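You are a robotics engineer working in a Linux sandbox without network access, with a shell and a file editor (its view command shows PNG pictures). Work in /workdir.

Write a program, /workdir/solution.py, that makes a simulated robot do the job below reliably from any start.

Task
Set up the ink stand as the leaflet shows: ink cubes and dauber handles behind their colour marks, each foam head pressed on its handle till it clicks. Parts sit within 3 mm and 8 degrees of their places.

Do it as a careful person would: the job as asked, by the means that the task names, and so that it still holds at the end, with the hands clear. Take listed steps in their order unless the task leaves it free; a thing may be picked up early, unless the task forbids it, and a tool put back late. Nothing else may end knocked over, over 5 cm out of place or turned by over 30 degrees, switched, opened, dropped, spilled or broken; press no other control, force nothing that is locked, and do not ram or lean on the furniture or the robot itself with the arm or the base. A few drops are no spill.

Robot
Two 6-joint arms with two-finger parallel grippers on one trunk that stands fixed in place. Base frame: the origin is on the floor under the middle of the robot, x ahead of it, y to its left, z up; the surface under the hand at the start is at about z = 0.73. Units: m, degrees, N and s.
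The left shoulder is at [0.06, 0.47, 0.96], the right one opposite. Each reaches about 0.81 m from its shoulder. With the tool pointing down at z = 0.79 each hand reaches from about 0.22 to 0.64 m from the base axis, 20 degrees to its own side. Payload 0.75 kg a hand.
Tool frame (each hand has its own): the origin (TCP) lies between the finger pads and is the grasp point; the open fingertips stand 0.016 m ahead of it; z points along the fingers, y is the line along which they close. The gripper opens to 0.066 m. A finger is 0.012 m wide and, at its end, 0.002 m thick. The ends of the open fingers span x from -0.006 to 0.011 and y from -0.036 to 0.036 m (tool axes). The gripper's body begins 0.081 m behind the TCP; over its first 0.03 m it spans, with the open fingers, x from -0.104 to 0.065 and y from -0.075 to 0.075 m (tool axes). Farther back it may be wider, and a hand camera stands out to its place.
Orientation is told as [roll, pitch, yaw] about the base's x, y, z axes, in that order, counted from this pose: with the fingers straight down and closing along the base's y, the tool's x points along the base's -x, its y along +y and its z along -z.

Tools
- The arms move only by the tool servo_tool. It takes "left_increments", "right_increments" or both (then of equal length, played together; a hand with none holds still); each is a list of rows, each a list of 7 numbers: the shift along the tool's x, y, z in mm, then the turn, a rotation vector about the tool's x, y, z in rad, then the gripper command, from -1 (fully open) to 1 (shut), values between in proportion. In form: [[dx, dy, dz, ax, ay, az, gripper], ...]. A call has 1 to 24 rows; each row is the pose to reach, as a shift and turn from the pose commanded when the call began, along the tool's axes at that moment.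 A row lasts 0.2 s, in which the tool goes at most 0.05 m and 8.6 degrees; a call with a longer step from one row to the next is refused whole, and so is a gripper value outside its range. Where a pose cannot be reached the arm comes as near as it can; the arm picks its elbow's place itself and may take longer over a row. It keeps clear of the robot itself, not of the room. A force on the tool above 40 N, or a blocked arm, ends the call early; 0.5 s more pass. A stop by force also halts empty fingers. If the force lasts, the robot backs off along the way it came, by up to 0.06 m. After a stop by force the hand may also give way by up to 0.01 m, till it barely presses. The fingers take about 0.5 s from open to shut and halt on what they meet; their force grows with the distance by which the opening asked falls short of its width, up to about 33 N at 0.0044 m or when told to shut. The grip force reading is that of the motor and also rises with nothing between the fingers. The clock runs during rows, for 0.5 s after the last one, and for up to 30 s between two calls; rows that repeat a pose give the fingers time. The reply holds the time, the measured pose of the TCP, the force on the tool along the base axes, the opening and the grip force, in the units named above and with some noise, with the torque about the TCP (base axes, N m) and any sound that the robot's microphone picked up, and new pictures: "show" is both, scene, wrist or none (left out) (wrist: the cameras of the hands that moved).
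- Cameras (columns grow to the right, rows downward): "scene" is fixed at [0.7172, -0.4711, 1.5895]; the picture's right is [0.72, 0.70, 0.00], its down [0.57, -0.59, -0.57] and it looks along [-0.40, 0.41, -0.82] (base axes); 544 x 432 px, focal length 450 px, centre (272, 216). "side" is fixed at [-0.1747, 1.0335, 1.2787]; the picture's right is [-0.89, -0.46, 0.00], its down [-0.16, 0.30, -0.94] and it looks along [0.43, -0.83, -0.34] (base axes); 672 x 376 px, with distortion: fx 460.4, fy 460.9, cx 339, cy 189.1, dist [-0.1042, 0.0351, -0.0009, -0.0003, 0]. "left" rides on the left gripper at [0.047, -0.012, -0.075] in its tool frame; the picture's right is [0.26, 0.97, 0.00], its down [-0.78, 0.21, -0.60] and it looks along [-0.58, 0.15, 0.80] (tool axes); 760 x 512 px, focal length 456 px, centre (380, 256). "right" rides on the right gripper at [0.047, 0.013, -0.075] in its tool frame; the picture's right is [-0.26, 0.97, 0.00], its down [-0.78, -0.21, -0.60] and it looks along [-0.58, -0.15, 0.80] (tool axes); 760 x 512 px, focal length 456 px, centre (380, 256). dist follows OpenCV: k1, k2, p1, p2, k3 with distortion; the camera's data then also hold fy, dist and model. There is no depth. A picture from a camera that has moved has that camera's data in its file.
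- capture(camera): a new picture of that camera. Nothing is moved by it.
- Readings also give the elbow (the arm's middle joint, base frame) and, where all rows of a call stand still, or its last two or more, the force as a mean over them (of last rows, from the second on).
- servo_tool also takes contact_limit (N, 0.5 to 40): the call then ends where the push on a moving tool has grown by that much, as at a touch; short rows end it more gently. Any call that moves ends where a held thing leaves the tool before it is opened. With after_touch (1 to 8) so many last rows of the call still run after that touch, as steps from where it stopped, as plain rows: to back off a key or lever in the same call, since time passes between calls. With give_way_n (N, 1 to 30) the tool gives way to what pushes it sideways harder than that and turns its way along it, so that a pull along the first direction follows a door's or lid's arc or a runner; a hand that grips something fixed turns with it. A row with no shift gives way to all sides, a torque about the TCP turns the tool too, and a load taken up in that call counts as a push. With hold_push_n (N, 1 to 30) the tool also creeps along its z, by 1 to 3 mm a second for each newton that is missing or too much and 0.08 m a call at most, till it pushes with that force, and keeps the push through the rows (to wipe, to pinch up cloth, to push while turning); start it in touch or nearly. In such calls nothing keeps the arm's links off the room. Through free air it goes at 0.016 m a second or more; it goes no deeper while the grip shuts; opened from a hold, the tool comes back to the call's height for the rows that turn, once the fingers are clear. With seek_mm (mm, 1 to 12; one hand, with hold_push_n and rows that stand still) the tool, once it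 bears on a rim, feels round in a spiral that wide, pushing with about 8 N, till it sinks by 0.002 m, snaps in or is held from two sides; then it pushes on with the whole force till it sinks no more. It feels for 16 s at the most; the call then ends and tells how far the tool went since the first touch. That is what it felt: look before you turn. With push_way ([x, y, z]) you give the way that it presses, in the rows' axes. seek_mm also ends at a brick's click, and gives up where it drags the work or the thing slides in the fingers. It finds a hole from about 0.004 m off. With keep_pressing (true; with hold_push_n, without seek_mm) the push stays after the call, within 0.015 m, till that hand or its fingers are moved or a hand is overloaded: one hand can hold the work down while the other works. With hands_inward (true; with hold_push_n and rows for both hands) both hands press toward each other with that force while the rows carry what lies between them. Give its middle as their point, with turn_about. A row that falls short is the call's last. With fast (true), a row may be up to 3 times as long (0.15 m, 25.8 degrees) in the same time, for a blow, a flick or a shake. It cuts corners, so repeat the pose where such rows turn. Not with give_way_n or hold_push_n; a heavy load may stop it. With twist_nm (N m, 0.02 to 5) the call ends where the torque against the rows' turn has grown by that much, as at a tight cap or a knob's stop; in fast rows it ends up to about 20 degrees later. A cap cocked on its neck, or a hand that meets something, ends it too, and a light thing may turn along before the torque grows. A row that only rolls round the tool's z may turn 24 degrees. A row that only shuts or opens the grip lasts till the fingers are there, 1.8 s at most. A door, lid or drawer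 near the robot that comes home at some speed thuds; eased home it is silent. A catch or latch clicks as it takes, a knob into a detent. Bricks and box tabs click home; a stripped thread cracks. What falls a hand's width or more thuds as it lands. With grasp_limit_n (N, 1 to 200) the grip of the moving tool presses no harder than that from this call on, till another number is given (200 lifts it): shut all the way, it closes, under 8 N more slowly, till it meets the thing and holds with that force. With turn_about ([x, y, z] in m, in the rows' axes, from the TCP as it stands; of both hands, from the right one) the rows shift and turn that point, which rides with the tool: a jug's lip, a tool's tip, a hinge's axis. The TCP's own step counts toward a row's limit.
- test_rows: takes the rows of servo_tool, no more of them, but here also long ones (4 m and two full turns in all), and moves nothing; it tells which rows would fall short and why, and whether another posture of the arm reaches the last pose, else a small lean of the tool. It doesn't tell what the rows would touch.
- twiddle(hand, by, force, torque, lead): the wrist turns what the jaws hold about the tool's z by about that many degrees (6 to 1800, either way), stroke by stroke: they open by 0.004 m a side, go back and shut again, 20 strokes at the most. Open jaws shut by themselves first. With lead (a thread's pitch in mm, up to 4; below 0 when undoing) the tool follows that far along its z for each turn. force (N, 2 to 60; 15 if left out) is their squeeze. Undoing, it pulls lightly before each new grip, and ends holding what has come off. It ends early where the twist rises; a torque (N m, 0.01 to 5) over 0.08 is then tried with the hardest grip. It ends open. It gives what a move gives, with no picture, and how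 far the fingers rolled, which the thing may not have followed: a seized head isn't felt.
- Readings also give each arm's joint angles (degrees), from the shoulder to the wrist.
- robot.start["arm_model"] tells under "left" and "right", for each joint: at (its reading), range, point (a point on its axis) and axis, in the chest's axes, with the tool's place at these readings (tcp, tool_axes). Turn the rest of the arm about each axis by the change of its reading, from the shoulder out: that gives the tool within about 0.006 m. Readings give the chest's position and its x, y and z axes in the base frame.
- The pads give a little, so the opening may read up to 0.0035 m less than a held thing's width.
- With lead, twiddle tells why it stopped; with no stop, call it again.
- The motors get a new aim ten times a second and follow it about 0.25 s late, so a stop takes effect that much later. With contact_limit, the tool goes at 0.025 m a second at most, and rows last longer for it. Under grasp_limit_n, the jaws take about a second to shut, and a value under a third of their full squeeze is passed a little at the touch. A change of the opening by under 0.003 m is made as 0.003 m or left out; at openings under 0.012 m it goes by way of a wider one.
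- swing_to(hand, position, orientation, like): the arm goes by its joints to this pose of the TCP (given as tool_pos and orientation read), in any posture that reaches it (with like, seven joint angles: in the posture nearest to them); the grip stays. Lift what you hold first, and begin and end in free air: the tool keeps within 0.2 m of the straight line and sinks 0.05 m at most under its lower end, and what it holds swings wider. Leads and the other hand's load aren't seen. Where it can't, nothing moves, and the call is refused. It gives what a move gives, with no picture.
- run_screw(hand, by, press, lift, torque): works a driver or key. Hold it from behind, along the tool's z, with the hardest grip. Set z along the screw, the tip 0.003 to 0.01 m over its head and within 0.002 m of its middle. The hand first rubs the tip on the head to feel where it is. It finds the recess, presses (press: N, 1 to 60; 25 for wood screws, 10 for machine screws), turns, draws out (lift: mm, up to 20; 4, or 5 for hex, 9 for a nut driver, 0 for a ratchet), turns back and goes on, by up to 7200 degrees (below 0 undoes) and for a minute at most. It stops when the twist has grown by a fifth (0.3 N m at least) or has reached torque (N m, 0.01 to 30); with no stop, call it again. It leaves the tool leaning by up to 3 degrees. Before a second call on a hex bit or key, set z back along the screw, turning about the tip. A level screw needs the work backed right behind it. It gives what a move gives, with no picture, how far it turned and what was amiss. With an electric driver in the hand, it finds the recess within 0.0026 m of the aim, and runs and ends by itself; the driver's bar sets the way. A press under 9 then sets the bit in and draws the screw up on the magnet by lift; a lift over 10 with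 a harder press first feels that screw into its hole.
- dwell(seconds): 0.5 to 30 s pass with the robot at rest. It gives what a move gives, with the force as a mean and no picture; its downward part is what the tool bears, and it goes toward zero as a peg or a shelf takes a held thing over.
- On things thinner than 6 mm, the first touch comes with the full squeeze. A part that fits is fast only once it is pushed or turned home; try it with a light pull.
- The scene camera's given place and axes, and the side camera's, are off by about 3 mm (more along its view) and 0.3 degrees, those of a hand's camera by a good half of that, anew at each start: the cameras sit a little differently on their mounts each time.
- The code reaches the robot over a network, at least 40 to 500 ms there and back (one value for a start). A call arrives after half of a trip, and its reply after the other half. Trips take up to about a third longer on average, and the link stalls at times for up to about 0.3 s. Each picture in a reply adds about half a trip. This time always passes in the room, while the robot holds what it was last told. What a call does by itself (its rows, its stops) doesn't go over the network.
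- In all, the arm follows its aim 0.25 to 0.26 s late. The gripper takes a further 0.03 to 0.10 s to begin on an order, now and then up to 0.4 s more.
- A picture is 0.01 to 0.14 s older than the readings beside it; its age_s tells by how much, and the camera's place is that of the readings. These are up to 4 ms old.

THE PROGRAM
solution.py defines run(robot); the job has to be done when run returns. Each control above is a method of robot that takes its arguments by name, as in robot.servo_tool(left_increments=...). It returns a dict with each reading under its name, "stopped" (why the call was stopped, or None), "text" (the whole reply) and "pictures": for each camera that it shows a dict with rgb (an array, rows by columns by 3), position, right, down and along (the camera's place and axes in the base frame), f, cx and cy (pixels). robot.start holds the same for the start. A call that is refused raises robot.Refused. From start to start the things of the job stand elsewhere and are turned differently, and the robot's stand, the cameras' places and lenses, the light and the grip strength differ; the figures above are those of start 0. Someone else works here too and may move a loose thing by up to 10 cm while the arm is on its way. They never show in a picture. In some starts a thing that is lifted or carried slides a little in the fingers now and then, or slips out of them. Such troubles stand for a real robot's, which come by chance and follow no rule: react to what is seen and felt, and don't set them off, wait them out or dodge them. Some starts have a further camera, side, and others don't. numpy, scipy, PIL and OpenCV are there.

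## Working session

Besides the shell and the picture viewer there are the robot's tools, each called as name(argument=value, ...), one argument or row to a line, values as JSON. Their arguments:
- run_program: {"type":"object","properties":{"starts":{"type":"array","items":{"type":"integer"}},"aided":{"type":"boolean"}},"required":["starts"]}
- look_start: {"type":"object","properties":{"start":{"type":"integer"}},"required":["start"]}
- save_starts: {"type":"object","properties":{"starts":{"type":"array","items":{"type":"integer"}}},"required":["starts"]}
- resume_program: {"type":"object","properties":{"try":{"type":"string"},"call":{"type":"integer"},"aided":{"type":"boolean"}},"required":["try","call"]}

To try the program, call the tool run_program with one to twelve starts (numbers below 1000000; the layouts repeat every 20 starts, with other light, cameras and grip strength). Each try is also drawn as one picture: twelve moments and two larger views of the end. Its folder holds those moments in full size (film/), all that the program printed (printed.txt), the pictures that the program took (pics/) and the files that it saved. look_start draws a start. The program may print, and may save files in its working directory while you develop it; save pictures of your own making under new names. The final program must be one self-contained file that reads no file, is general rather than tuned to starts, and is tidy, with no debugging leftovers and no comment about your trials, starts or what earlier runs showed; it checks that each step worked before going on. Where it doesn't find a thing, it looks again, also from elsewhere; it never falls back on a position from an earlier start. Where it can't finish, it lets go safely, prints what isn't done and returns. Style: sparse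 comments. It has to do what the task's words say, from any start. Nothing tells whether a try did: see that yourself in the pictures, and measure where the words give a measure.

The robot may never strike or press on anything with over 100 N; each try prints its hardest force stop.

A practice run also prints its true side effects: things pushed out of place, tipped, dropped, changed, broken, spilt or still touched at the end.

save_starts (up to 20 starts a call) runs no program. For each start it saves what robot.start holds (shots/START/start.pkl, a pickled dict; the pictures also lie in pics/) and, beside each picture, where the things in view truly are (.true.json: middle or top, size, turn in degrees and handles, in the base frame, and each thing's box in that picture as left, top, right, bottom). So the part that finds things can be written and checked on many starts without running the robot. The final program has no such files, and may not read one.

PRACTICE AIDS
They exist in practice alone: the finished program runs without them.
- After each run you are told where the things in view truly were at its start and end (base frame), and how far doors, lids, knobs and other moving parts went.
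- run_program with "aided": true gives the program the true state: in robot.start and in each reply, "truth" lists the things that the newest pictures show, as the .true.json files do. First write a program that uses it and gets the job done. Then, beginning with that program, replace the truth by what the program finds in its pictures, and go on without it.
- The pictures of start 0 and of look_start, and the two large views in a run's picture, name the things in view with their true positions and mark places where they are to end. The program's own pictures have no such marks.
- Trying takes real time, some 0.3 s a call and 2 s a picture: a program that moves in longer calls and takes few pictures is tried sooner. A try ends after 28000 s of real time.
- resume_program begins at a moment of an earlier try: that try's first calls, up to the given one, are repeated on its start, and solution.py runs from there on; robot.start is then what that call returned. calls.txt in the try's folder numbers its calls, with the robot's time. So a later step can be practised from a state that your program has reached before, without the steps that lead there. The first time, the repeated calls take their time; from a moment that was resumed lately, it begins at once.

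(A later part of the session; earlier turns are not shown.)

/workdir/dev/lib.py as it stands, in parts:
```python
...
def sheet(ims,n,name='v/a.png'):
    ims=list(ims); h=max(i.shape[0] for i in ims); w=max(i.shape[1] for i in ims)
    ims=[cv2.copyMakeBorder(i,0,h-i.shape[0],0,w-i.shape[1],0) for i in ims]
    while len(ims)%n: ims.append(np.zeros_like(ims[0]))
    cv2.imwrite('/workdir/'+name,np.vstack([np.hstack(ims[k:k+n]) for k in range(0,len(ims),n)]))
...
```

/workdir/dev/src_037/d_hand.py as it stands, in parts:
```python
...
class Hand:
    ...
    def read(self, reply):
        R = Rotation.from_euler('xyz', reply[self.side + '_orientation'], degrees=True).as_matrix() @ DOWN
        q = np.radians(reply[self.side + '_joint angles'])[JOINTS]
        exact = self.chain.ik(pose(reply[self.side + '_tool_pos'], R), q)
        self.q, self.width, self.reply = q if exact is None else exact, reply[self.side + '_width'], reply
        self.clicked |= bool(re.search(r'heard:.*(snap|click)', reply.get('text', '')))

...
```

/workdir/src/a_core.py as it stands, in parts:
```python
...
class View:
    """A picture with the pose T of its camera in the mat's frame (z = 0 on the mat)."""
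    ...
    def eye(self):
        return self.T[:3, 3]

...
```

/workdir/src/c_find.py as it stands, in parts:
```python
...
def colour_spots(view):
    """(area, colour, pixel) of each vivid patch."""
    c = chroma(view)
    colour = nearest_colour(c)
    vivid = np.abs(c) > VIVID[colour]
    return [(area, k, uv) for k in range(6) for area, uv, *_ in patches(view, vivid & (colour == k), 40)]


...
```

run_program(
  starts=[700000,700022,700043,700066,700087,700113,700134,700156,700177,700198,700219,700221],
)

```text
start 700000: the program ran to its end; ended at 844 s after 437 calls; force stops 0; side effects: none; picture: runs/040_start700000/film.png
truly, at the start (base frame, m): ink stand base middle [0.48, -0.02, 0.765], turned -90.0 degrees; dauber rail middle [0.324, -0.023, 0.745], turned -114.0 degrees; ink cube middle [0.329, 0.256, 0.75], turned -83.0 degrees; dauber handle middle [0.432, 0.188, 0.775], turned -90.0 degrees; ink cube middle [0.524, 0.319, 0.75], turned -83.0 degrees; dauber handle middle [0.53, 0.256, 0.775], turned -90.0 degrees; ink cube middle [0.339, 0.321, 0.75], turned -95.0 degrees; dauber handle middle [0.343, 0.189, 0.775], turned -90.0 degrees; ink cube middle [0.429, -0.298, 0.75], turned -82.0 degrees; dauber handle middle [0.521, -0.362, 0.775], turned -90.0 degrees; ink cube middle [0.531, -0.295, 0.75], turned -103.0 degrees; dauber handle middle [0.336, -0.292, 0.775], turned -90.0 degrees; ink cube middle [0.338, -0.359, 0.75], turned -95.0 degrees; dauber handle middle [0.429, -0.359, 0.775], turned -90.0 degrees; foam head middle [0.531, 0.187, 0.751], turned -90.0 degrees; foam head middle [0.424, 0.255, 0.751], turned -90.0 degrees
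truly, at the end (base frame, m): ink stand base middle [0.48, -0.02, 0.765], turned -90.0 degrees; dauber rail middle [0.516, -0.02, 0.781], turned -90.0 degrees; ink cube middle [0.456, 0.095, 0.768], turned -90.0 degrees; dauber handle middle [0.516, 0.095, 0.793], turned -76.0 degrees; ink cube middle [0.456, 0.049, 0.768], turned -90.0 degrees; dauber handle middle [0.516, 0.049, 0.793], turned -121.0 degrees; ink cube middle [0.456, 0.002, 0.768], turned -90.0 degrees; dauber handle middle [0.515, 0.003, 0.793], turned -106.0 degrees; ink cube middle [0.456, -0.043, 0.768], turned -90.0 degrees; dauber handle middle [0.516, -0.044, 0.793], turned -76.0 degrees; ink cube middle [0.457, -0.088, 0.768], turned -90.0 degrees; dauber handle middle [0.516, -0.089, 0.793], turned -81.0 degrees; ink cube middle [0.456, -0.135, 0.768], turned -90.0 degrees; dauber handle middle [0.517, -0.135, 0.793], turned -72.0 degrees; foam head middle [0.516, 0.095, 0.835], turned -81.0 degrees; foam head middle [0.516, 0.049, 0.835], turned -124.0 degrees
The ink stand is set up.

start 700022: the program ran to its end; ended at 751 s after 436 calls; force stops 0; side effects: none; picture: runs/040_start700022/film.png
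truly, at the start (base frame, m): ink stand base middle [0.425, -0.028, 0.765], turned -90.0 degrees; dauber rail middle [0.29, -0.028, 0.745], turned -90.0 degrees; ink cube middle [0.274, 0.248, 0.75], turned -83.0 degrees; dauber handle middle [0.378, 0.18, 0.775], turned -90.0 degrees; ink cube middle [0.47, 0.311, 0.75], turned -83.0 degrees; dauber handle middle [0.475, 0.248, 0.775], turned -90.0 degrees; ink cube middle [0.284, 0.313, 0.75], turned -95.0 degrees; dauber handle middle [0.288, 0.18, 0.775], turned -90.0 degrees; ink cube middle [0.374, -0.306, 0.75], turned -82.0 degrees; dauber handle middle [0.467, -0.37, 0.775], turned -90.0 degrees; ink cube middle [0.477, -0.303, 0.75], turned -103.0 degrees; dauber handle middle [0.281, -0.3, 0.775], turned -90.0 degrees; ink cube middle [0.283, -0.367, 0.75], turned -95.0 degrees; dauber handle middle [0.374, -0.367, 0.775], turned -90.0 degrees; foam head middle [0.476, 0.179, 0.751], turned -90.0 degrees; foam head middle [0.369, 0.247, 0.751], turned -90.0 degrees
truly, at the end (base frame, m): ink stand base middle [0.425, -0.028, 0.765], turned -90.0 degrees; dauber rail middle [0.461, -0.029, 0.781], turned -90.0 degrees; ink cube middle [0.402, 0.086, 0.768], turned -90.0 degrees; dauber handle middle [0.461, 0.087, 0.793], turned -98.0 degrees; ink cube middle [0.401, 0.041, 0.768], turned -90.0 degrees; dauber handle middle [0.461, 0.041, 0.793], turned -100.0 degrees; ink cube middle [0.402, -0.006, 0.768], turned -90.0 degrees; dauber handle middle [0.461, -0.005, 0.793], turned -101.0 degrees; ink cube middle [0.401, -0.051, 0.768], turned -90.0 degrees; dauber handle middle [0.461, -0.052, 0.793], turned -79.0 degrees; ink cube middle [0.401, -0.097, 0.768], turned -90.0 degrees; dauber handle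 middle [0.461, -0.098, 0.793], turned -74.0 degrees; ink cube middle [0.401, -0.143, 0.768], turned -90.0 degrees; dauber handle middle [0.461, -0.145, 0.793], turned -81.0 degrees; foam head middle [0.461, 0.087, 0.835], turned -78.0 degrees; foam head middle [0.461, 0.041, 0.835], turned -105.0 degrees
The ink stand is set up.

start 700043: the program ran to its end; ended at 1097 s after 571 calls; force stops 0; side effects: none; picture: runs/040_start700043/film.png
truly, at the start (base frame, m): ink stand base middle [0.404, -0.037, 0.765], turned 96.0 degrees; dauber rail middle [0.292, -0.034, 0.745], turned -89.0 degrees; ink cube middle [0.272, 0.242, 0.75], turned -83.0 degrees; dauber handle middle [0.377, 0.175, 0.775], turned -89.0 degrees; ink cube middle [0.467, 0.308, 0.75], turned -83.0 degrees; dauber handle middle [0.473, 0.244, 0.775], turned -89.0 degrees; ink cube middle [0.282, 0.307, 0.75], turned -95.0 degrees; dauber handle middle [0.287, 0.175, 0.775], turned -89.0 degrees; ink cube middle [0.378, -0.31, 0.75], turned -81.0 degrees; dauber handle middle [0.472, -0.373, 0.775], turned -89.0 degrees; ink cube middle [0.481, -0.307, 0.75], turned -102.0 degrees; dauber handle middle [0.285, -0.306, 0.775], turned -89.0 degrees; ink cube middle [0.288, -0.372, 0.75], turned -95.0 degrees; dauber handle middle [0.379, -0.372, 0.775], turned -89.0 degrees; foam head middle [0.475, 0.175, 0.751], turned -89.0 degrees; foam head middle [0.367, 0.243, 0.751], turned -89.0 degrees
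truly, at the end (base frame, m): ink stand base middle [0.404, -0.037, 0.765], turned 96.0 degrees; dauber rail middle [0.367, -0.041, 0.781], turned -84.0 degrees; ink cube middle [0.439, -0.149, 0.768], turned -84.0 degrees; dauber handle middle [0.378, -0.156, 0.793], turned -87.0 degrees; ink cube middle [0.435, -0.103, 0.768], turned -84.0 degrees; dauber handle middle [0.375, -0.109, 0.793], turned -111.0 degrees; ink cube middle [0.43, -0.057, 0.768], turned -84.0 degrees; dauber handle middle [0.369, -0.063, 0.793], turned -94.0 degrees; ink cube middle [0.426, -0.011, 0.768], turned -84.0 degrees; dauber handle middle [0.366, -0.018, 0.793], turned -77.0 degrees; ink cube middle [0.421, 0.034, 0.768], turned -84.0 degrees; dauber handle middle [0.361, 0.028, 0.793], turned -94.0 degrees; ink cube middle [0.417, 0.08, 0.768], turned -84.0 degrees; dauber handle middle [0.356, 0.074, 0.793], turned -76.0 degrees; foam head middle [0.378, -0.156, 0.835], turned -70.0 degrees; foam head middle [0.375, -0.109, 0.835], turned -77.0 degrees
the purple handle is not where it was
The ink stand is set up.

start 700066: the program ran to its end; ended at 786 s after 450 calls; force stops 0; side effects: none; picture: runs/040_start700066/film.png
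truly, at the start (base frame, m): ink stand base middle [0.48, -0.02, 0.765], turned -90.0 degrees; dauber rail middle [0.345, -0.02, 0.745], turned -90.0 degrees; ink cube middle [0.329, 0.256, 0.75], turned -83.0 degrees; dauber handle middle [0.432, 0.188, 0.775], turned -90.0 degrees; ink cube middle [0.524, 0.319, 0.75], turned -83.0 degrees; dauber handle middle [0.53, 0.256, 0.775], turned -90.0 degrees; ink cube middle [0.339, 0.321, 0.75], turned -95.0 degrees; dauber handle middle [0.343, 0.189, 0.775], turned -90.0 degrees; ink cube middle [0.429, -0.298, 0.75], turned -82.0 degrees; dauber handle middle [0.521, -0.362, 0.775], turned -90.0 degrees; ink cube middle [0.531, -0.295, 0.75], turned -103.0 degrees; dauber handle middle [0.336, -0.292, 0.775], turned -90.0 degrees; ink cube middle [0.338, -0.359, 0.75], turned -95.0 degrees; dauber handle middle [0.429, -0.359, 0.775], turned -90.0 degrees; foam head middle [0.531, 0.187, 0.751], turned -90.0 degrees; foam head middle [0.424, 0.255, 0.751], turned -90.0 degrees
truly, at the end (base frame, m): ink stand base middle [0.48, -0.02, 0.765], turned -90.0 degrees; dauber rail middle [0.515, -0.02, 0.781], turned -90.0 degrees; ink cube middle [0.456, 0.096, 0.768], turned -90.0 degrees; dauber handle middle [0.516, 0.096, 0.793], turned -97.0 degrees; ink cube middle [0.456, 0.048, 0.768], turned -90.0 degrees; dauber handle middle [0.515, 0.05, 0.793], turned -108.0 degrees; ink cube middle [0.456, 0.004, 0.768], turned -90.0 degrees; dauber handle middle [0.515, 0.004, 0.793], turned -81.0 degrees; ink cube middle [0.456, -0.043, 0.768], turned -90.0 degrees; dauber handle middle [0.516, -0.042, 0.793], turned -65.0 degrees; ink cube middle [0.456, -0.089, 0.768], turned -90.0 degrees; dauber handle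 middle [0.515, -0.09, 0.793], turned -80.0 degrees; ink cube middle [0.456, -0.135, 0.768], turned -89.0 degrees; dauber handle middle [0.515, -0.135, 0.793], turned -83.0 degrees; foam head middle [0.516, 0.096, 0.835], turned -82.0 degrees; foam head middle [0.515, 0.05, 0.835], turned -124.0 degrees
the red cube is not where it was
the red cube is not seen in its place
The ink stand is set up.

start 700087: the program ran to its end; ended at 947 s after 505 calls; force stops 0; side effects: none; picture: runs/040_start700087/film.png
truly, at the start (base frame, m): ink stand base middle [0.58, -0.02, 0.765], turned -90.0 degrees; dauber rail middle [0.445, -0.02, 0.745], turned -90.0 degrees; ink cube middle [0.429, 0.256, 0.75], turned -83.0 degrees; dauber handle middle [0.532, 0.188, 0.775], turned -90.0 degrees; ink cube middle [0.624, 0.319, 0.75], turned -83.0 degrees; dauber handle middle [0.63, 0.256, 0.775], turned -90.0 degrees; ink cube middle [0.439, 0.321, 0.75], turned -95.0 degrees; dauber handle middle [0.443, 0.189, 0.775], turned -90.0 degrees; ink cube middle [0.529, -0.298, 0.75], turned -82.0 degrees; dauber handle middle [0.621, -0.362, 0.775], turned -90.0 degrees; ink cube middle [0.631, -0.295, 0.75], turned -103.0 degrees; dauber handle middle [0.436, -0.292, 0.775], turned -90.0 degrees; ink cube middle [0.438, -0.359, 0.75], turned -95.0 degrees; dauber handle middle [0.529, -0.359, 0.775], turned -90.0 degrees; foam head middle [0.631, 0.187, 0.751], turned -90.0 degrees; foam head middle [0.524, 0.255, 0.751], turned -90.0 degrees
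truly, at the end (base frame, m): ink stand base middle [0.538, -0.02, 0.765], turned -97.0 degrees; dauber rail middle [0.573, -0.024, 0.781], turned -97.0 degrees; ink cube middle [0.527, 0.098, 0.768], turned -97.0 degrees; dauber handle middle [0.587, 0.091, 0.793], turned -99.0 degrees; ink cube middle [0.523, 0.051, 0.768], turned -97.0 degrees; dauber handle middle [0.581, 0.045, 0.793], turned -80.0 degrees; ink cube middle [0.517, 0.005, 0.768], turned -97.0 degrees; dauber handle middle [0.576, -0.001, 0.793], turned -89.0 degrees; ink cube middle [0.512, -0.039, 0.768], turned -97.0 degrees; dauber handle middle [0.571, -0.047, 0.793], turned -69.0 degrees; ink cube middle [0.507, -0.086, 0.768], turned -97.0 degrees; dauber handle middle [0.566, -0.092, 0.793], turned -81.0 degrees; ink cube middle [0.501, -0.131, 0.768], turned -97.0 degrees; dauber handle middle [0.561, -0.138, 0.793], turned -69.0 degrees; foam head middle [0.587, 0.091, 0.835], turned -90.0 degrees; foam head middle [0.581, 0.045, 0.835], turned -112.0 degrees
the rail is not where it was
The ink stand is set up.

start 700113: the program ran to its end; ended at 789 s after 446 calls; force stops 0; side effects: none; picture: runs/040_start700113/film.png
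truly, at the start (base frame, m): ink stand base middle [0.43, -0.029, 0.765], turned -90.0 degrees; dauber rail middle [0.295, -0.03, 0.745], turned -90.0 degrees; ink cube middle [0.277, 0.245, 0.75], turned -83.0 degrees; dauber handle middle [0.381, 0.178, 0.775], turned -90.0 degrees; ink cube middle [0.472, 0.31, 0.75], turned -83.0 degrees; dauber handle middle [0.477, 0.247, 0.775], turned -90.0 degrees; ink cube middle [0.286, 0.311, 0.75], turned -95.0 degrees; dauber handle middle [0.291, 0.178, 0.775], turned -90.0 degrees; ink cube middle [0.38, -0.308, 0.75], turned -82.0 degrees; dauber handle middle [0.473, -0.371, 0.775], turned -90.0 degrees; ink cube middle [0.483, -0.304, 0.75], turned -102.0 degrees; dauber handle middle [0.287, -0.303, 0.775], turned -90.0 degrees; ink cube middle [0.29, -0.369, 0.75], turned -95.0 degrees; dauber handle middle [0.38, -0.369, 0.775], turned -90.0 degrees; foam head middle [0.479, 0.178, 0.751], turned -90.0 degrees; foam head middle [0.356, 0.232, 0.751], turned -177.0 degrees
truly, at the end (base frame, m): ink stand base middle [0.43, -0.029, 0.765], turned -90.0 degrees; dauber rail middle [0.465, -0.03, 0.781], turned -90.0 degrees; ink cube middle [0.405, 0.085, 0.768], turned -90.0 degrees; dauber handle middle [0.465, 0.086, 0.793], turned -91.0 degrees; ink cube middle [0.405, 0.039, 0.768], turned -90.0 degrees; dauber handle middle [0.465, 0.04, 0.793], turned -119.0 degrees; ink cube middle [0.405, -0.006, 0.768], turned -90.0 degrees; dauber handle middle [0.465, -0.006, 0.793], turned -80.0 degrees; ink cube middle [0.406, -0.053, 0.768], turned -89.0 degrees; dauber handle middle [0.466, -0.052, 0.793], turned -77.0 degrees; ink cube middle [0.406, -0.099, 0.768], turned -90.0 degrees; dauber handle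 middle [0.465, -0.099, 0.793], turned -67.0 degrees; ink cube middle [0.406, -0.144, 0.768], turned -89.0 degrees; dauber handle middle [0.466, -0.145, 0.793], turned -83.0 degrees; foam head middle [0.465, 0.086, 0.835], turned -86.0 degrees; foam head middle [0.465, 0.04, 0.835], turned 163.0 degrees
The ink stand is set up.

start 700134: the program ran to its end; ended at 778 s after 443 calls; force stops 0; side effects: none; picture: runs/040_start700134/film.png
truly, at the start (base frame, m): ink stand base middle [0.48, -0.02, 0.765], turned -90.0 degrees; dauber rail middle [0.307, 0.002, 0.745], turned 111.0 degrees; ink cube middle [0.329, 0.256, 0.75], turned -83.0 degrees; dauber handle middle [0.432, 0.188, 0.775], turned -90.0 degrees; ink cube middle [0.524, 0.319, 0.75], turned -83.0 degrees; dauber handle middle [0.53, 0.256, 0.775], turned -90.0 degrees; ink cube middle [0.339, 0.321, 0.75], turned -95.0 degrees; dauber handle middle [0.343, 0.189, 0.775], turned -90.0 degrees; ink cube middle [0.429, -0.298, 0.75], turned -82.0 degrees; dauber handle middle [0.539, -0.372, 0.775], turned 152.0 degrees; ink cube middle [0.531, -0.295, 0.75], turned -103.0 degrees; dauber handle middle [0.336, -0.292, 0.775], turned -90.0 degrees; ink cube middle [0.338, -0.359, 0.75], turned -95.0 degrees; dauber handle middle [0.429, -0.359, 0.775], turned -90.0 degrees; foam head middle [0.531, 0.187, 0.751], turned -90.0 degrees; foam head middle [0.424, 0.255, 0.751], turned -90.0 degrees
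truly, at the end (base frame, m): ink stand base middle [0.48, -0.02, 0.765], turned -90.0 degrees; dauber rail middle [0.516, -0.02, 0.781], turned 90.0 degrees; ink cube middle [0.456, 0.094, 0.768], turned -90.0 degrees; dauber handle middle [0.516, 0.096, 0.793], turned -89.0 degrees; ink cube middle [0.456, 0.049, 0.768], turned -90.0 degrees; dauber handle middle [0.516, 0.049, 0.793], turned -109.0 degrees; ink cube middle [0.456, 0.002, 0.768], turned -90.0 degrees; dauber handle middle [0.515, 0.003, 0.793], turned -139.0 degrees; ink cube middle [0.456, -0.042, 0.768], turned -90.0 degrees; dauber handle middle [0.516, -0.044, 0.793], turned 175.0 degrees; ink cube middle [0.456, -0.09, 0.768], turned -90.0 degrees; dauber handle middle [0.516, -0.089, 0.793], turned -75.0 degrees; ink cube middle [0.455, -0.136, 0.768], turned -90.0 degrees; dauber handle middle [0.517, -0.134, 0.793], turned -67.0 degrees; foam head middle [0.516, 0.096, 0.835], turned -62.0 degrees; foam head middle [0.516, 0.049, 0.835], turned -114.0 degrees
The ink stand is set up.

start 700156: the program ran to its end; ended at 813 s after 466 calls; force stops 0; side effects: none; picture: runs/040_start700156/film.png
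truly, at the start (base frame, m): ink stand base middle [0.429, -0.028, 0.765], turned -90.0 degrees; dauber rail middle [0.294, -0.029, 0.745], turned -90.0 degrees; ink cube middle [0.277, 0.247, 0.75], turned -83.0 degrees; dauber handle middle [0.394, 0.183, 0.775], turned -177.0 degrees; ink cube middle [0.472, 0.311, 0.75], turned -83.0 degrees; dauber handle middle [0.478, 0.248, 0.775], turned -90.0 degrees; ink cube middle [0.287, 0.312, 0.75], turned -95.0 degrees; dauber handle middle [0.291, 0.18, 0.775], turned -90.0 degrees; ink cube middle [0.378, -0.306, 0.75], turned -82.0 degrees; dauber handle middle [0.47, -0.37, 0.775], turned -90.0 degrees; ink cube middle [0.494, -0.3, 0.75], turned -15.0 degrees; dauber handle middle [0.285, -0.301, 0.775], turned -90.0 degrees; ink cube middle [0.287, -0.367, 0.75], turned -95.0 degrees; dauber handle middle [0.378, -0.368, 0.775], turned -90.0 degrees; foam head middle [0.479, 0.178, 0.751], turned -90.0 degrees; foam head middle [0.372, 0.247, 0.751], turned -90.0 degrees
truly, at the end (base frame, m): ink stand base middle [0.429, -0.028, 0.765], turned -90.0 degrees; dauber rail middle [0.465, -0.029, 0.781], turned -90.0 degrees; ink cube middle [0.405, 0.086, 0.768], turned -90.0 degrees; dauber handle middle [0.464, 0.087, 0.793], turned -175.0 degrees; ink cube middle [0.405, 0.04, 0.768], turned -90.0 degrees; dauber handle middle [0.465, 0.041, 0.793], turned -117.0 degrees; ink cube middle [0.405, -0.006, 0.768], turned -90.0 degrees; dauber handle middle [0.465, -0.006, 0.793], turned -98.0 degrees; ink cube middle [0.404, -0.051, 0.768], turned -90.0 degrees; dauber handle middle [0.465, -0.051, 0.793], turned -65.0 degrees; ink cube middle [0.405, -0.097, 0.768], turned 0.0 degrees; dauber handle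 middle [0.465, -0.098, 0.793], turned -74.0 degrees; ink cube middle [0.404, -0.143, 0.768], turned -90.0 degrees; dauber handle middle [0.465, -0.144, 0.793], turned -77.0 degrees; foam head middle [0.464, 0.087, 0.835], turned -66.0 degrees; foam head middle [0.465, 0.041, 0.835], turned -111.0 degrees
The ink stand is set up.

start 700177: the program ran to its end; ended at 885 s after 515 calls; force stops 0; side effects: none; picture: runs/040_start700177/film.png
truly, at the start (base frame, m): ink stand base middle [0.47, -0.038, 0.765], turned -88.0 degrees; dauber rail middle [0.311, -0.039, 0.745], turned -78.0 degrees; ink cube middle [0.311, 0.233, 0.75], turned -82.0 degrees; dauber handle middle [0.416, 0.168, 0.775], turned -88.0 degrees; ink cube middle [0.505, 0.302, 0.75], turned -82.0 degrees; dauber handle middle [0.512, 0.239, 0.775], turned -88.0 degrees; ink cube middle [0.319, 0.299, 0.75], turned -94.0 degrees; dauber handle middle [0.327, 0.166, 0.775], turned -88.0 degrees; ink cube middle [0.427, -0.317, 0.75], turned -80.0 degrees; dauber handle middle [0.521, -0.379, 0.775], turned -88.0 degrees; ink cube middle [0.529, -0.312, 0.75], turned -101.0 degrees; dauber handle middle [0.333, -0.314, 0.775], turned -88.0 degrees; ink cube middle [0.337, -0.381, 0.75], turned -94.0 degrees; dauber handle middle [0.428, -0.379, 0.775], turned -88.0 degrees; foam head middle [0.515, 0.17, 0.751], turned -88.0 degrees; foam head middle [0.406, 0.235, 0.751], turned -88.0 degrees
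truly, at the end (base frame, m): ink stand base middle [0.47, -0.038, 0.765], turned -88.0 degrees; dauber rail middle [0.506, -0.038, 0.781], turned -88.0 degrees; ink cube middle [0.442, 0.077, 0.768], turned -89.0 degrees; dauber handle middle [0.503, 0.078, 0.793], turned -89.0 degrees; ink cube middle [0.444, 0.03, 0.768], turned -89.0 degrees; dauber handle middle [0.504, 0.032, 0.793], turned -106.0 degrees; ink cube middle [0.446, -0.015, 0.768], turned -88.0 degrees; dauber handle middle [0.505, -0.014, 0.793], turned -79.0 degrees; ink cube middle [0.447, -0.061, 0.768], turned -88.0 degrees; dauber handle middle [0.507, -0.061, 0.793], turned -71.0 degrees; ink cube middle [0.449, -0.108, 0.768], turned -88.0 degrees; dauber handle middle [0.508, -0.107, 0.793], turned -69.0 degrees; ink cube middle [0.45, -0.154, 0.768], turned -88.0 degrees; dauber handle middle [0.509, -0.153, 0.793], turned -73.0 degrees; foam head middle [0.503, 0.078, 0.835], turned -83.0 degrees; foam head middle [0.504, 0.032, 0.835], turned -104.0 degrees
the right hand was stopped: stopped in row 5 (right hand): the held thing left the tool; the commanded pose is now the measured one
The ink stand is set up.

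start 700198: the program ran to its end; ended at 734 s after 429 calls; force stops 0; side effects: none; picture: runs/040_start700198/film.png
truly, at the start (base frame, m): ink stand base middle [0.43, -0.02, 0.765], turned -90.0 degrees; dauber rail middle [0.262, -0.031, 0.745], turned -98.0 degrees; ink cube middle [0.279, 0.256, 0.75], turned -83.0 degrees; dauber handle middle [0.382, 0.188, 0.775], turned -90.0 degrees; ink cube middle [0.474, 0.319, 0.75], turned -83.0 degrees; dauber handle middle [0.479, 0.256, 0.775], turned -90.0 degrees; ink cube middle [0.289, 0.321, 0.75], turned -95.0 degrees; dauber handle middle [0.293, 0.189, 0.775], turned -90.0 degrees; ink cube middle [0.379, -0.298, 0.75], turned -82.0 degrees; dauber handle middle [0.471, -0.362, 0.775], turned -90.0 degrees; ink cube middle [0.481, -0.295, 0.75], turned -103.0 degrees; dauber handle middle [0.3, -0.309, 0.775], turned 143.0 degrees; ink cube middle [0.288, -0.359, 0.75], turned -95.0 degrees; dauber handle middle [0.379, -0.359, 0.775], turned -90.0 degrees; foam head middle [0.479, 0.201, 0.751], turned 122.0 degrees; foam head middle [0.355, 0.239, 0.751], turned 95.0 degrees
truly, at the end (base frame, m): ink stand base middle [0.43, -0.02, 0.765], turned -90.0 degrees; dauber rail middle [0.466, -0.02, 0.781], turned -90.0 degrees; ink cube middle [0.406, 0.095, 0.768], turned -90.0 degrees; dauber handle middle [0.467, 0.095, 0.793], turned -90.0 degrees; ink cube middle [0.406, 0.049, 0.768], turned -90.0 degrees; dauber handle middle [0.466, 0.049, 0.793], turned -108.0 degrees; ink cube middle [0.407, 0.003, 0.768], turned -90.0 degrees; dauber handle middle [0.466, 0.003, 0.793], turned -96.0 degrees; ink cube middle [0.406, -0.042, 0.768], turned -90.0 degrees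; dauber handle middle [0.466, -0.043, 0.793], turned -61.0 degrees; ink cube middle [0.407, -0.088, 0.768], turned -90.0 degrees; dauber handle middle [0.466, -0.09, 0.793], turned 155.0 degrees; ink cube middle [0.406, -0.136, 0.768], turned -90.0 degrees; dauber handle middle [0.466, -0.135, 0.793], turned -83.0 degrees; foam head middle [0.467, 0.095, 0.835], turned 130.0 degrees; foam head middle [0.466, 0.049, 0.835], turned 78.0 degrees
The ink stand is set up.

start 700219: the program ran to its end; ended at 876 s after 458 calls; force stops 0; side effects: none; picture: runs/040_start700219/film.png
truly, at the start (base frame, m): ink stand base middle [0.475, -0.033, 0.765], turned -89.0 degrees; dauber rail middle [0.34, -0.035, 0.745], turned -89.0 degrees; ink cube middle [0.319, 0.24, 0.75], turned -82.0 degrees; dauber handle middle [0.424, 0.174, 0.775], turned -89.0 degrees; ink cube middle [0.514, 0.307, 0.75], turned -82.0 degrees; dauber handle middle [0.52, 0.244, 0.775], turned -89.0 degrees; ink cube middle [0.328, 0.306, 0.75], turned -95.0 degrees; dauber handle middle [0.334, 0.173, 0.775], turned -89.0 degrees; ink cube middle [0.428, -0.312, 0.75], turned -81.0 degrees; dauber handle middle [0.522, -0.374, 0.775], turned -89.0 degrees; ink cube middle [0.531, -0.307, 0.75], turned -102.0 degrees; dauber handle middle [0.335, -0.308, 0.775], turned -89.0 degrees; ink cube middle [0.339, -0.374, 0.75], turned -94.0 degrees; dauber handle middle [0.429, -0.373, 0.775], turned -89.0 degrees; foam head middle [0.541, 0.159, 0.751], turned -10.0 degrees; foam head middle [0.414, 0.241, 0.751], turned -89.0 degrees
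truly, at the end (base frame, m): ink stand base middle [0.475, -0.033, 0.765], turned -89.0 degrees; dauber rail middle [0.51, -0.033, 0.781], turned -89.0 degrees; ink cube middle [0.449, 0.081, 0.768], turned -89.0 degrees; dauber handle middle [0.509, 0.083, 0.793], turned -87.0 degrees; ink cube middle [0.45, 0.035, 0.768], turned -89.0 degrees; dauber handle middle [0.51, 0.037, 0.793], turned -116.0 degrees; ink cube middle [0.45, -0.011, 0.768], turned -89.0 degrees; dauber handle middle [0.51, -0.01, 0.793], turned -91.0 degrees; ink cube middle [0.451, -0.057, 0.768], turned -89.0 degrees; dauber handle middle [0.511, -0.056, 0.793], turned -59.0 degrees; ink cube middle [0.452, -0.103, 0.768], turned -89.0 degrees; dauber handle middle [0.511, -0.102, 0.793], turned -81.0 degrees; ink cube middle [0.453, -0.148, 0.768], turned -89.0 degrees; dauber handle middle [0.513, -0.148, 0.793], turned -82.0 degrees; foam head middle [0.509, 0.083, 0.835], turned 16.0 degrees; foam head middle [0.51, 0.037, 0.835], turned -115.0 degrees
The ink stand is set up.

start 700221: the program ran to its end; ended at 1174 s after 600 calls; force stops 0; side effects: none; picture: runs/040_start700221/film.png
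truly, at the start (base frame, m): ink stand base middle [0.58, -0.12, 0.765], turned -90.0 degrees; dauber rail middle [0.445, -0.12, 0.745], turned -90.0 degrees; ink cube middle [0.429, 0.156, 0.75], turned -83.0 degrees; dauber handle middle [0.532, 0.088, 0.775], turned -90.0 degrees; ink cube middle [0.624, 0.219, 0.75], turned -83.0 degrees; dauber handle middle [0.63, 0.156, 0.775], turned -90.0 degrees; ink cube middle [0.439, 0.221, 0.75], turned -95.0 degrees; dauber handle middle [0.443, 0.089, 0.775], turned -90.0 degrees; ink cube middle [0.529, -0.398, 0.75], turned -82.0 degrees; dauber handle middle [0.621, -0.462, 0.775], turned -90.0 degrees; ink cube middle [0.631, -0.395, 0.75], turned -103.0 degrees; dauber handle middle [0.436, -0.392, 0.775], turned -90.0 degrees; ink cube middle [0.424, -0.459, 0.75], turned -19.0 degrees; dauber handle middle [0.529, -0.459, 0.775], turned -90.0 degrees; foam head middle [0.631, 0.087, 0.751], turned -90.0 degrees; foam head middle [0.524, 0.155, 0.751], turned -90.0 degrees
truly, at the end (base frame, m): ink stand base middle [0.557, -0.124, 0.765], turned -91.0 degrees; dauber rail middle [0.592, -0.125, 0.781], turned -91.0 degrees; ink cube middle [0.535, -0.009, 0.768], turned -91.0 degrees; dauber handle middle [0.594, -0.01, 0.793], turned -107.0 degrees; ink cube middle [0.535, -0.054, 0.768], turned -91.0 degrees; dauber handle middle [0.593, -0.057, 0.793], turned -100.0 degrees; ink cube middle [0.534, -0.1, 0.768], turned 179.0 degrees; dauber handle middle [0.593, -0.102, 0.793], turned -98.0 degrees; ink cube middle [0.533, -0.147, 0.768], turned -91.0 degrees; dauber handle middle [0.592, -0.148, 0.793], turned -56.0 degrees; ink cube middle [0.532, -0.193, 0.768], turned -91.0 degrees; dauber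 handle middle [0.591, -0.195, 0.793], turned -67.0 degrees; ink cube middle [0.531, -0.239, 0.768], turned -1.0 degrees; dauber handle middle [0.591, -0.24, 0.793], turned -62.0 degrees; foam head middle [0.594, -0.01, 0.835], turned -107.0 degrees; foam head middle [0.593, -0.057, 0.835], turned -134.0 degrees
the rail is not where it was
The ink stand is set up.
```

```bash
cd /workdir && ls runs/040_start700177 runs/040_start700177/film; cat runs/040_start700177/printed.txt; grep -v "servo_tool$" runs/040_start700177/calls.txt | head; python - <<'E'
exec(open('/workdir/dev/lib.py').read())
ims=[]
for d in sorted(glob.glob('runs/040_*')):
    f=sorted(glob.glob(d+'/film/*.png'))
    print(d,[x.split('/')[-1] for x in f[-4:]],cv2.imread(f[-1]).shape)
E
```

```text
runs/040_start700177:
calls.txt
film
film.png
pics
printed.txt
solution.py

runs/040_start700177/film:
00_0s.png
01_39s.png
02_84s.png
03_107s.png
04_150s.png
05_211s.png
06_293s.png
07_403s.png
08_554s.png
09_653s.png
10_763s.png
11_885s.png
the right hand was stopped: stopped in row 5 (right hand): the held thing left the tool; the commanded pose is now the measured one
The ink stand is set up.
1 1.1 s swing_to
2 2.2 s swing_to
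runs/040_start700000 ['08_462s.png', '09_640s.png', '10_751s.png', '11_844s.png'] (400, 640, 3)
runs/040_start700022 ['08_397s.png', '09_495s.png', '10_682s.png', '11_751s.png'] (400, 640, 3)
runs/040_start700043 ['08_709s.png', '09_828s.png', '10_971s.png', '11_1097s.png'] (400, 640, 3)
runs/040_start700066 ['08_425s.png', '09_582s.png', '10_680s.png', '11_786s.png'] (400, 640, 3)
runs/040_start700087 ['08_578s.png', '09_716s.png', '10_837s.png', '11_947s.png'] (400, 640, 3)
runs/040_start700113 ['08_440s.png', '09_606s.png', '10_708s.png', '11_789s.png'] (400, 640, 3)
runs/040_start700134 ['08_454s.png', '09_563s.png', '10_738s.png', '11_778s.png'] (400, 640, 3)
runs/040_start700156 ['08_466s.png', '09_641s.png', '10_713s.png', '11_813s.png'] (400, 640, 3)
runs/040_start700177 ['08_554s.png', '09_653s.png', '10_763s.png', '11_885s.png'] (400, 640, 3)
runs/040_start700198 ['08_370s.png', '09_464s.png', '10_637s.png', '11_734s.png'] (400, 640, 3)
runs/040_start700219 ['08_500s.png', '09_688s.png', '10_766s.png', '11_876s.png'] (400, 640, 3)
runs/040_start700221 ['08_747s.png', '09_880s.png', '10_1027s.png', '11_1174s.png'] (400, 640, 3)
```

```bash
cd /workdir && cat > dev/ends.py <<'E'
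exec(open('/workdir/dev/lib.py').read())
ims=[]
for d in sorted(glob.glob(f'runs/{sys.argv[1]}_*')):
    best=(-1,None)
    for f in sorted(glob.glob(d+'/pics/*_left.png')+glob.glob(d+'/pics/*_right.png'),key=lambda f:int(f.split('/')[-1].split('_')[0]))[-3:]:
        im=cv2.imread(f); v=View(dict(rgb=im[:,:,::-1],f=456,cx=380,cy=256),np.eye(4)); v.hidden[300:]=True
        s=colour_spots(v); n=len({k for _,k,_ in s})*100+len(s)
        if n>best[0]: best=(n,im)
    im=cv2.resize(best[1][:400],None,fx=.66,fy=.66,interpolation=cv2.INTER_AREA); cv2.putText(im,d[-6:],(4,255),0,0.6,(0,255,255),2); ims.append(im)
sheet(ims,3)
ims=[]
for d in sorted(glob.glob(f'runs/{sys.argv[1]}_*')):
    im=cv2.imread(sorted(glob.glob(d+'/film/*.png'))[-1])[90:390,90:500]; im=np.ascontiguousarray(im); cv2.putText(im,d[-6:],(4,20),0,0.6,(0,255,255),2); ims.append(im)
sheet(ims,4,'v/b.png')
E
python dev/ends.py 040
```

```text
(no output)
```

View /workdir/v/a.png

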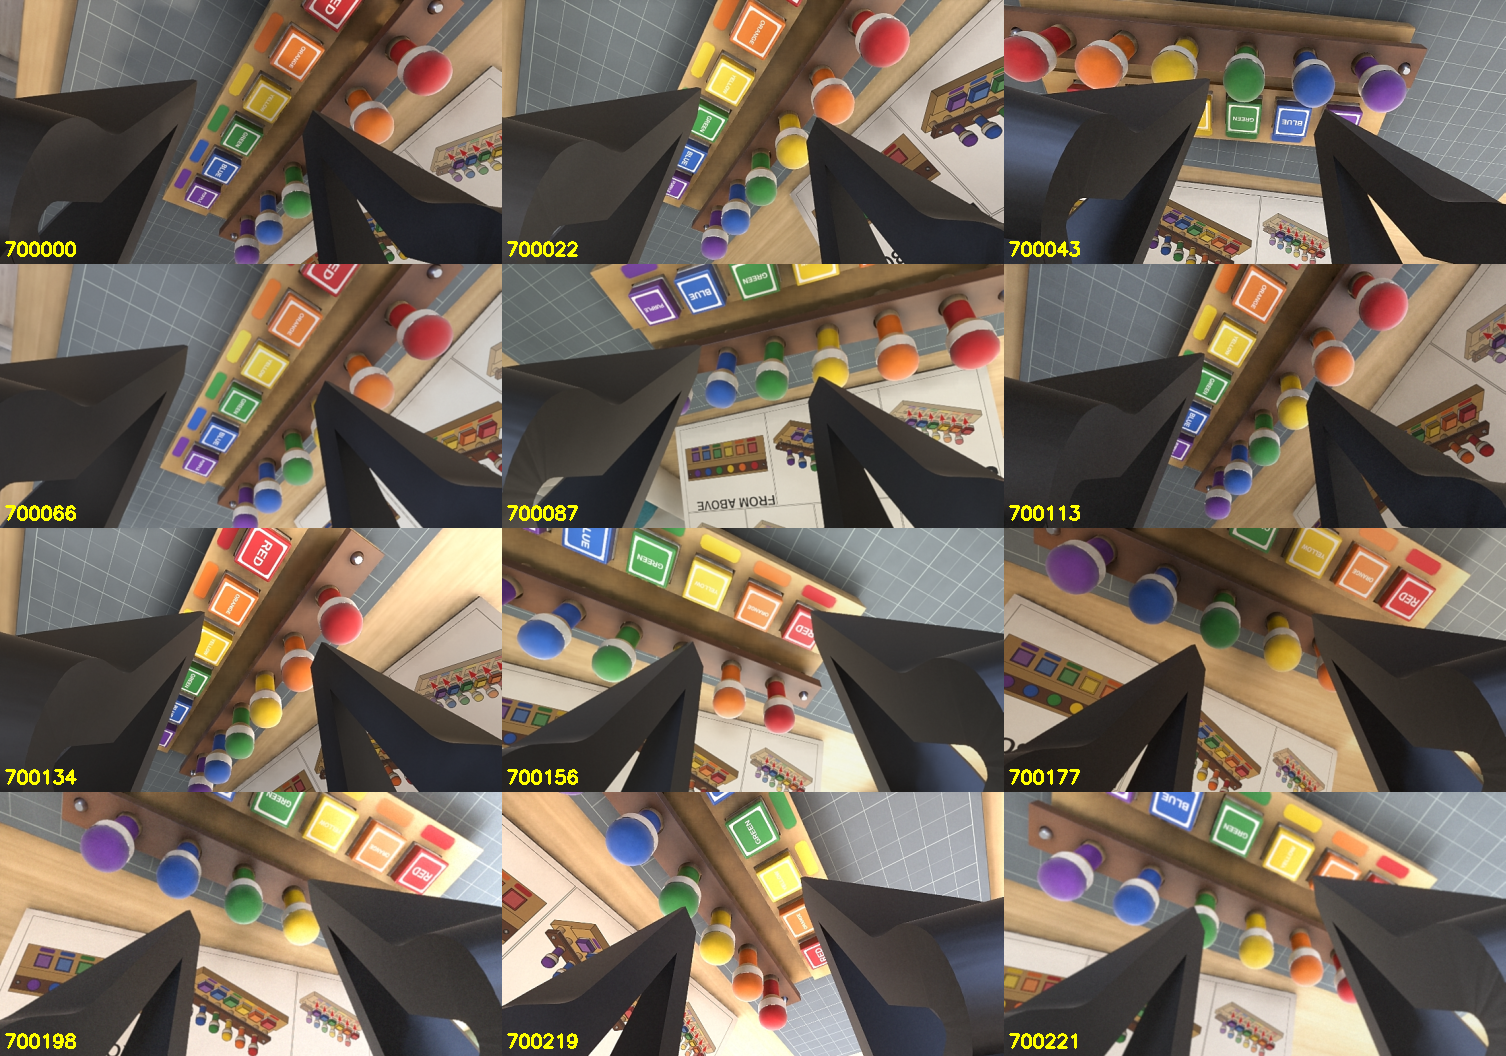

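View /workdir/v/b.png

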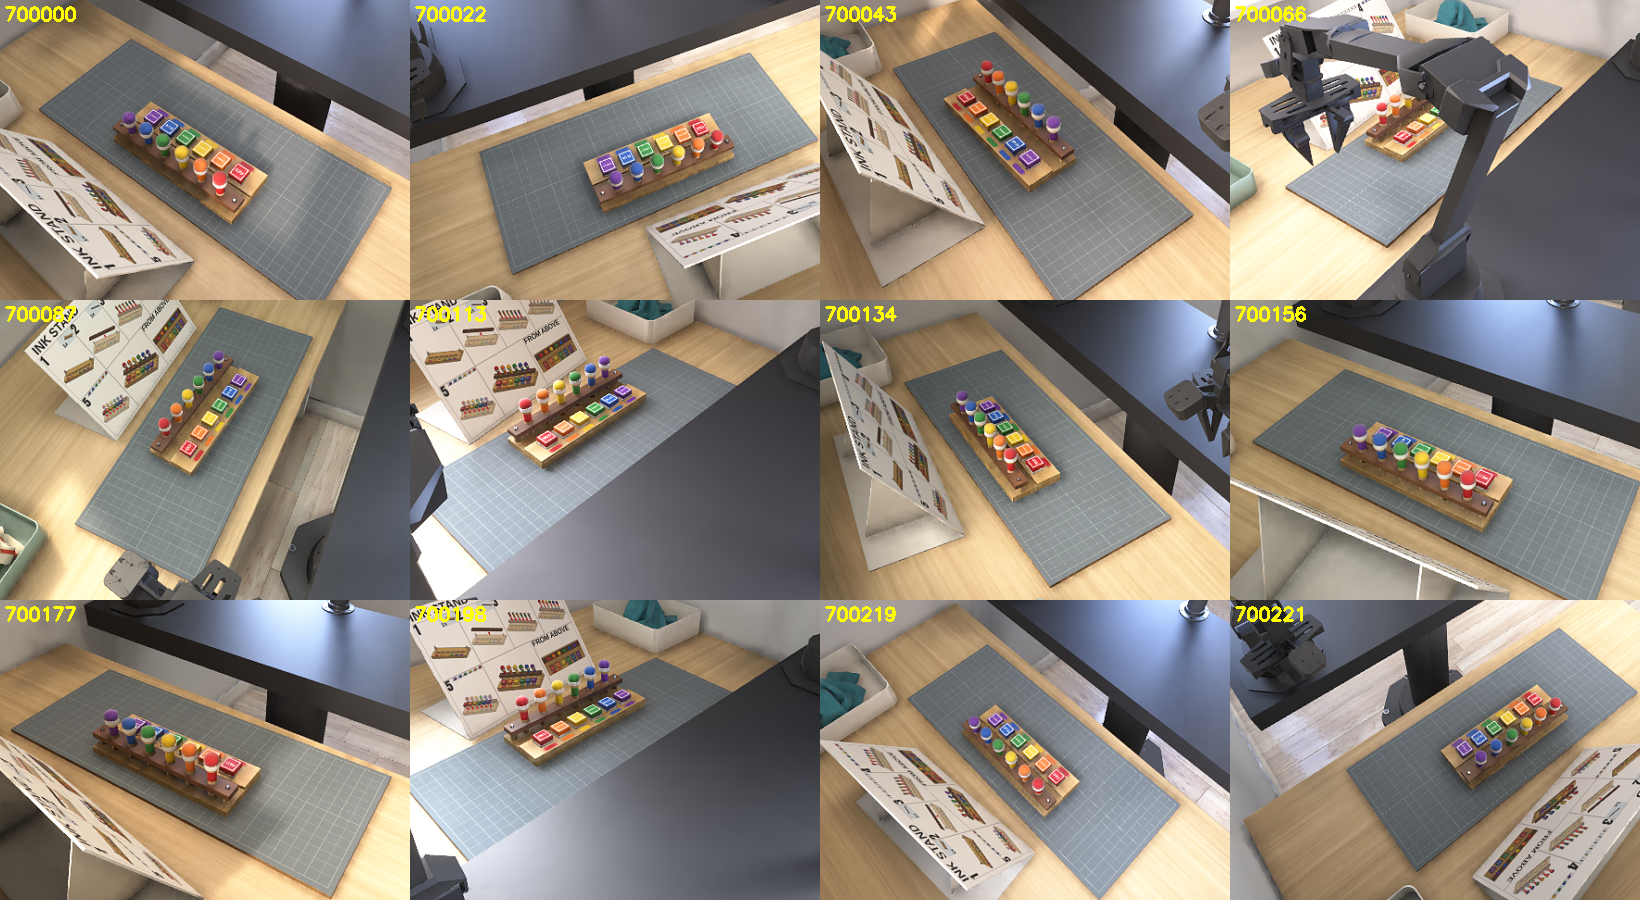

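View /workdir/runs/040_start700177/film.png

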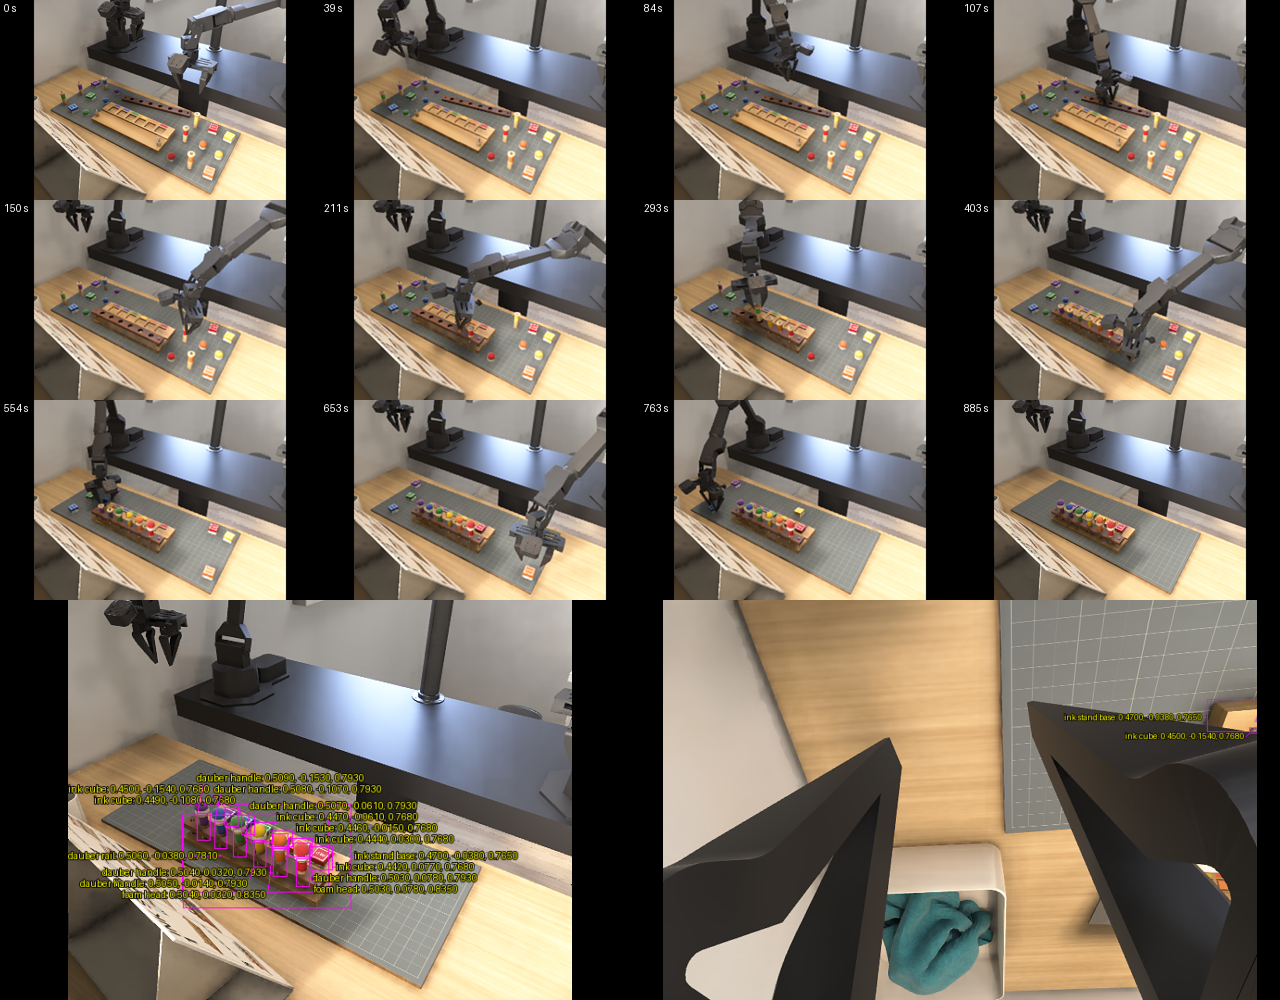

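```bash
cd /workdir && cat runs/040_start700066/printed.txt; python - <<'E'
exec(open('/workdir/dev/lib.py').read())
def pics(d): return sorted(glob.glob(d+'/pics/*_left.png')+glob.glob(d+'/pics/*_right.png'),key=lambda f:int(f.split('/')[-1].split('_')[0]))
def th(f):
    im=cv2.resize(cv2.imread(f),None,fx=.33,fy=.33,interpolation=cv2.INTER_AREA); cv2.putText(im,f.split('/')[-1][:-4],(4,160),0,0.5,(0,255,255),1); return im
a=pics('runs/040_start700177'); b=pics('runs/040_start700066')
sheet([th(f) for f in a[14:21]]+[th(f) for f in b[-42:-21]],7)
E
```

```text
the red cube is not where it was
the red cube is not seen in its place
The ink stand is set up.
```

View /workdir/v/a.png

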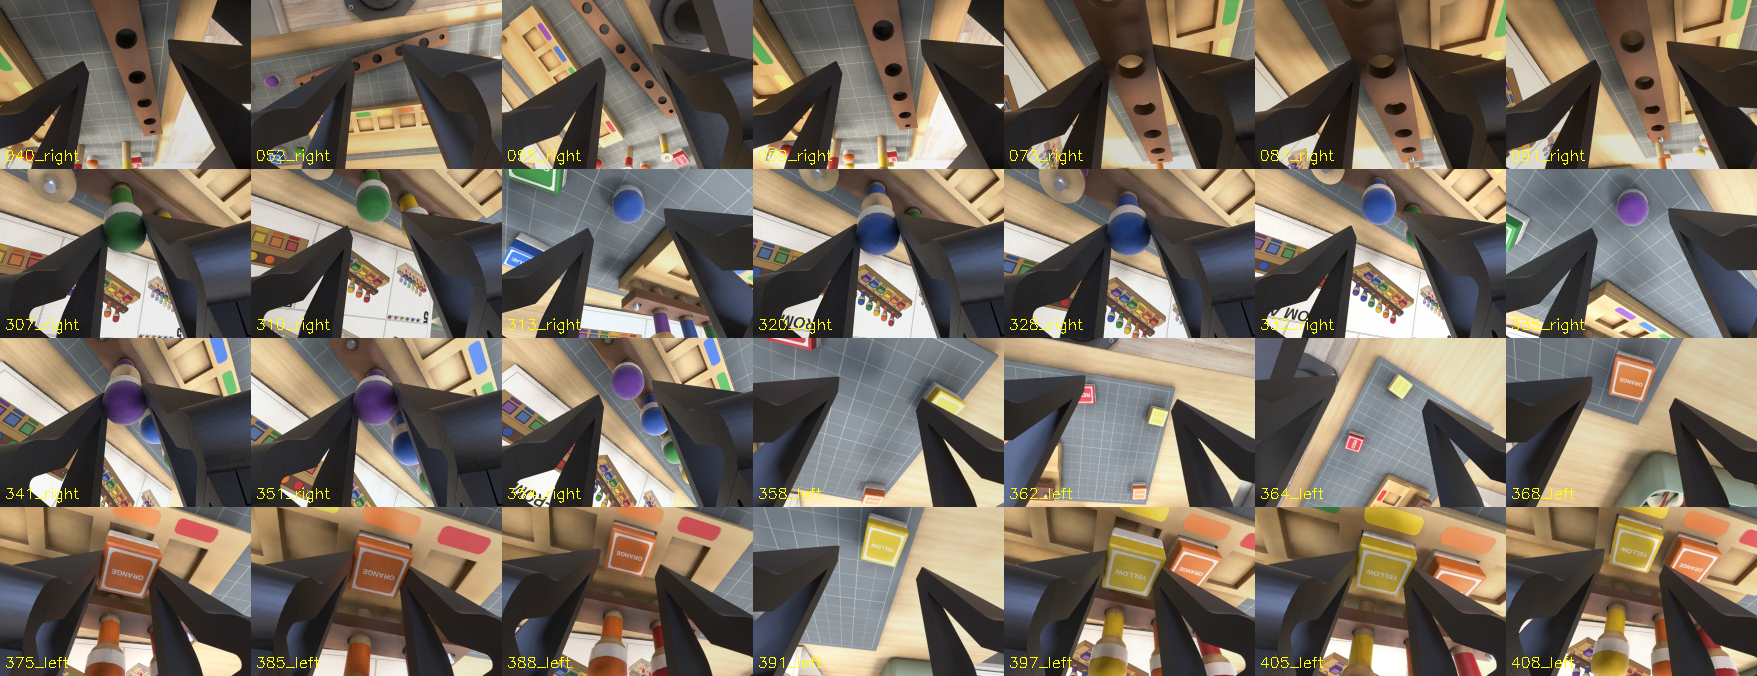

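```bash
cd /workdir && python - <<'E'
exec(open('/workdir/dev/lib.py').read())
def pics(d): return sorted(glob.glob(d+'/pics/*_left.png')+glob.glob(d+'/pics/*_right.png'),key=lambda f:int(f.split('/')[-1].split('_')[0]))
def th(f):
    im=cv2.resize(cv2.imread(f),None,fx=.45,fy=.45,interpolation=cv2.INTER_AREA); cv2.putText(im,f.split('/')[-1][:-4],(4,220),0,0.5,(0,255,255),1); return im
b=pics('runs/040_start700066')
sheet([th(f) for f in b[-10:]],5)
E
```

```text
(no output)
```

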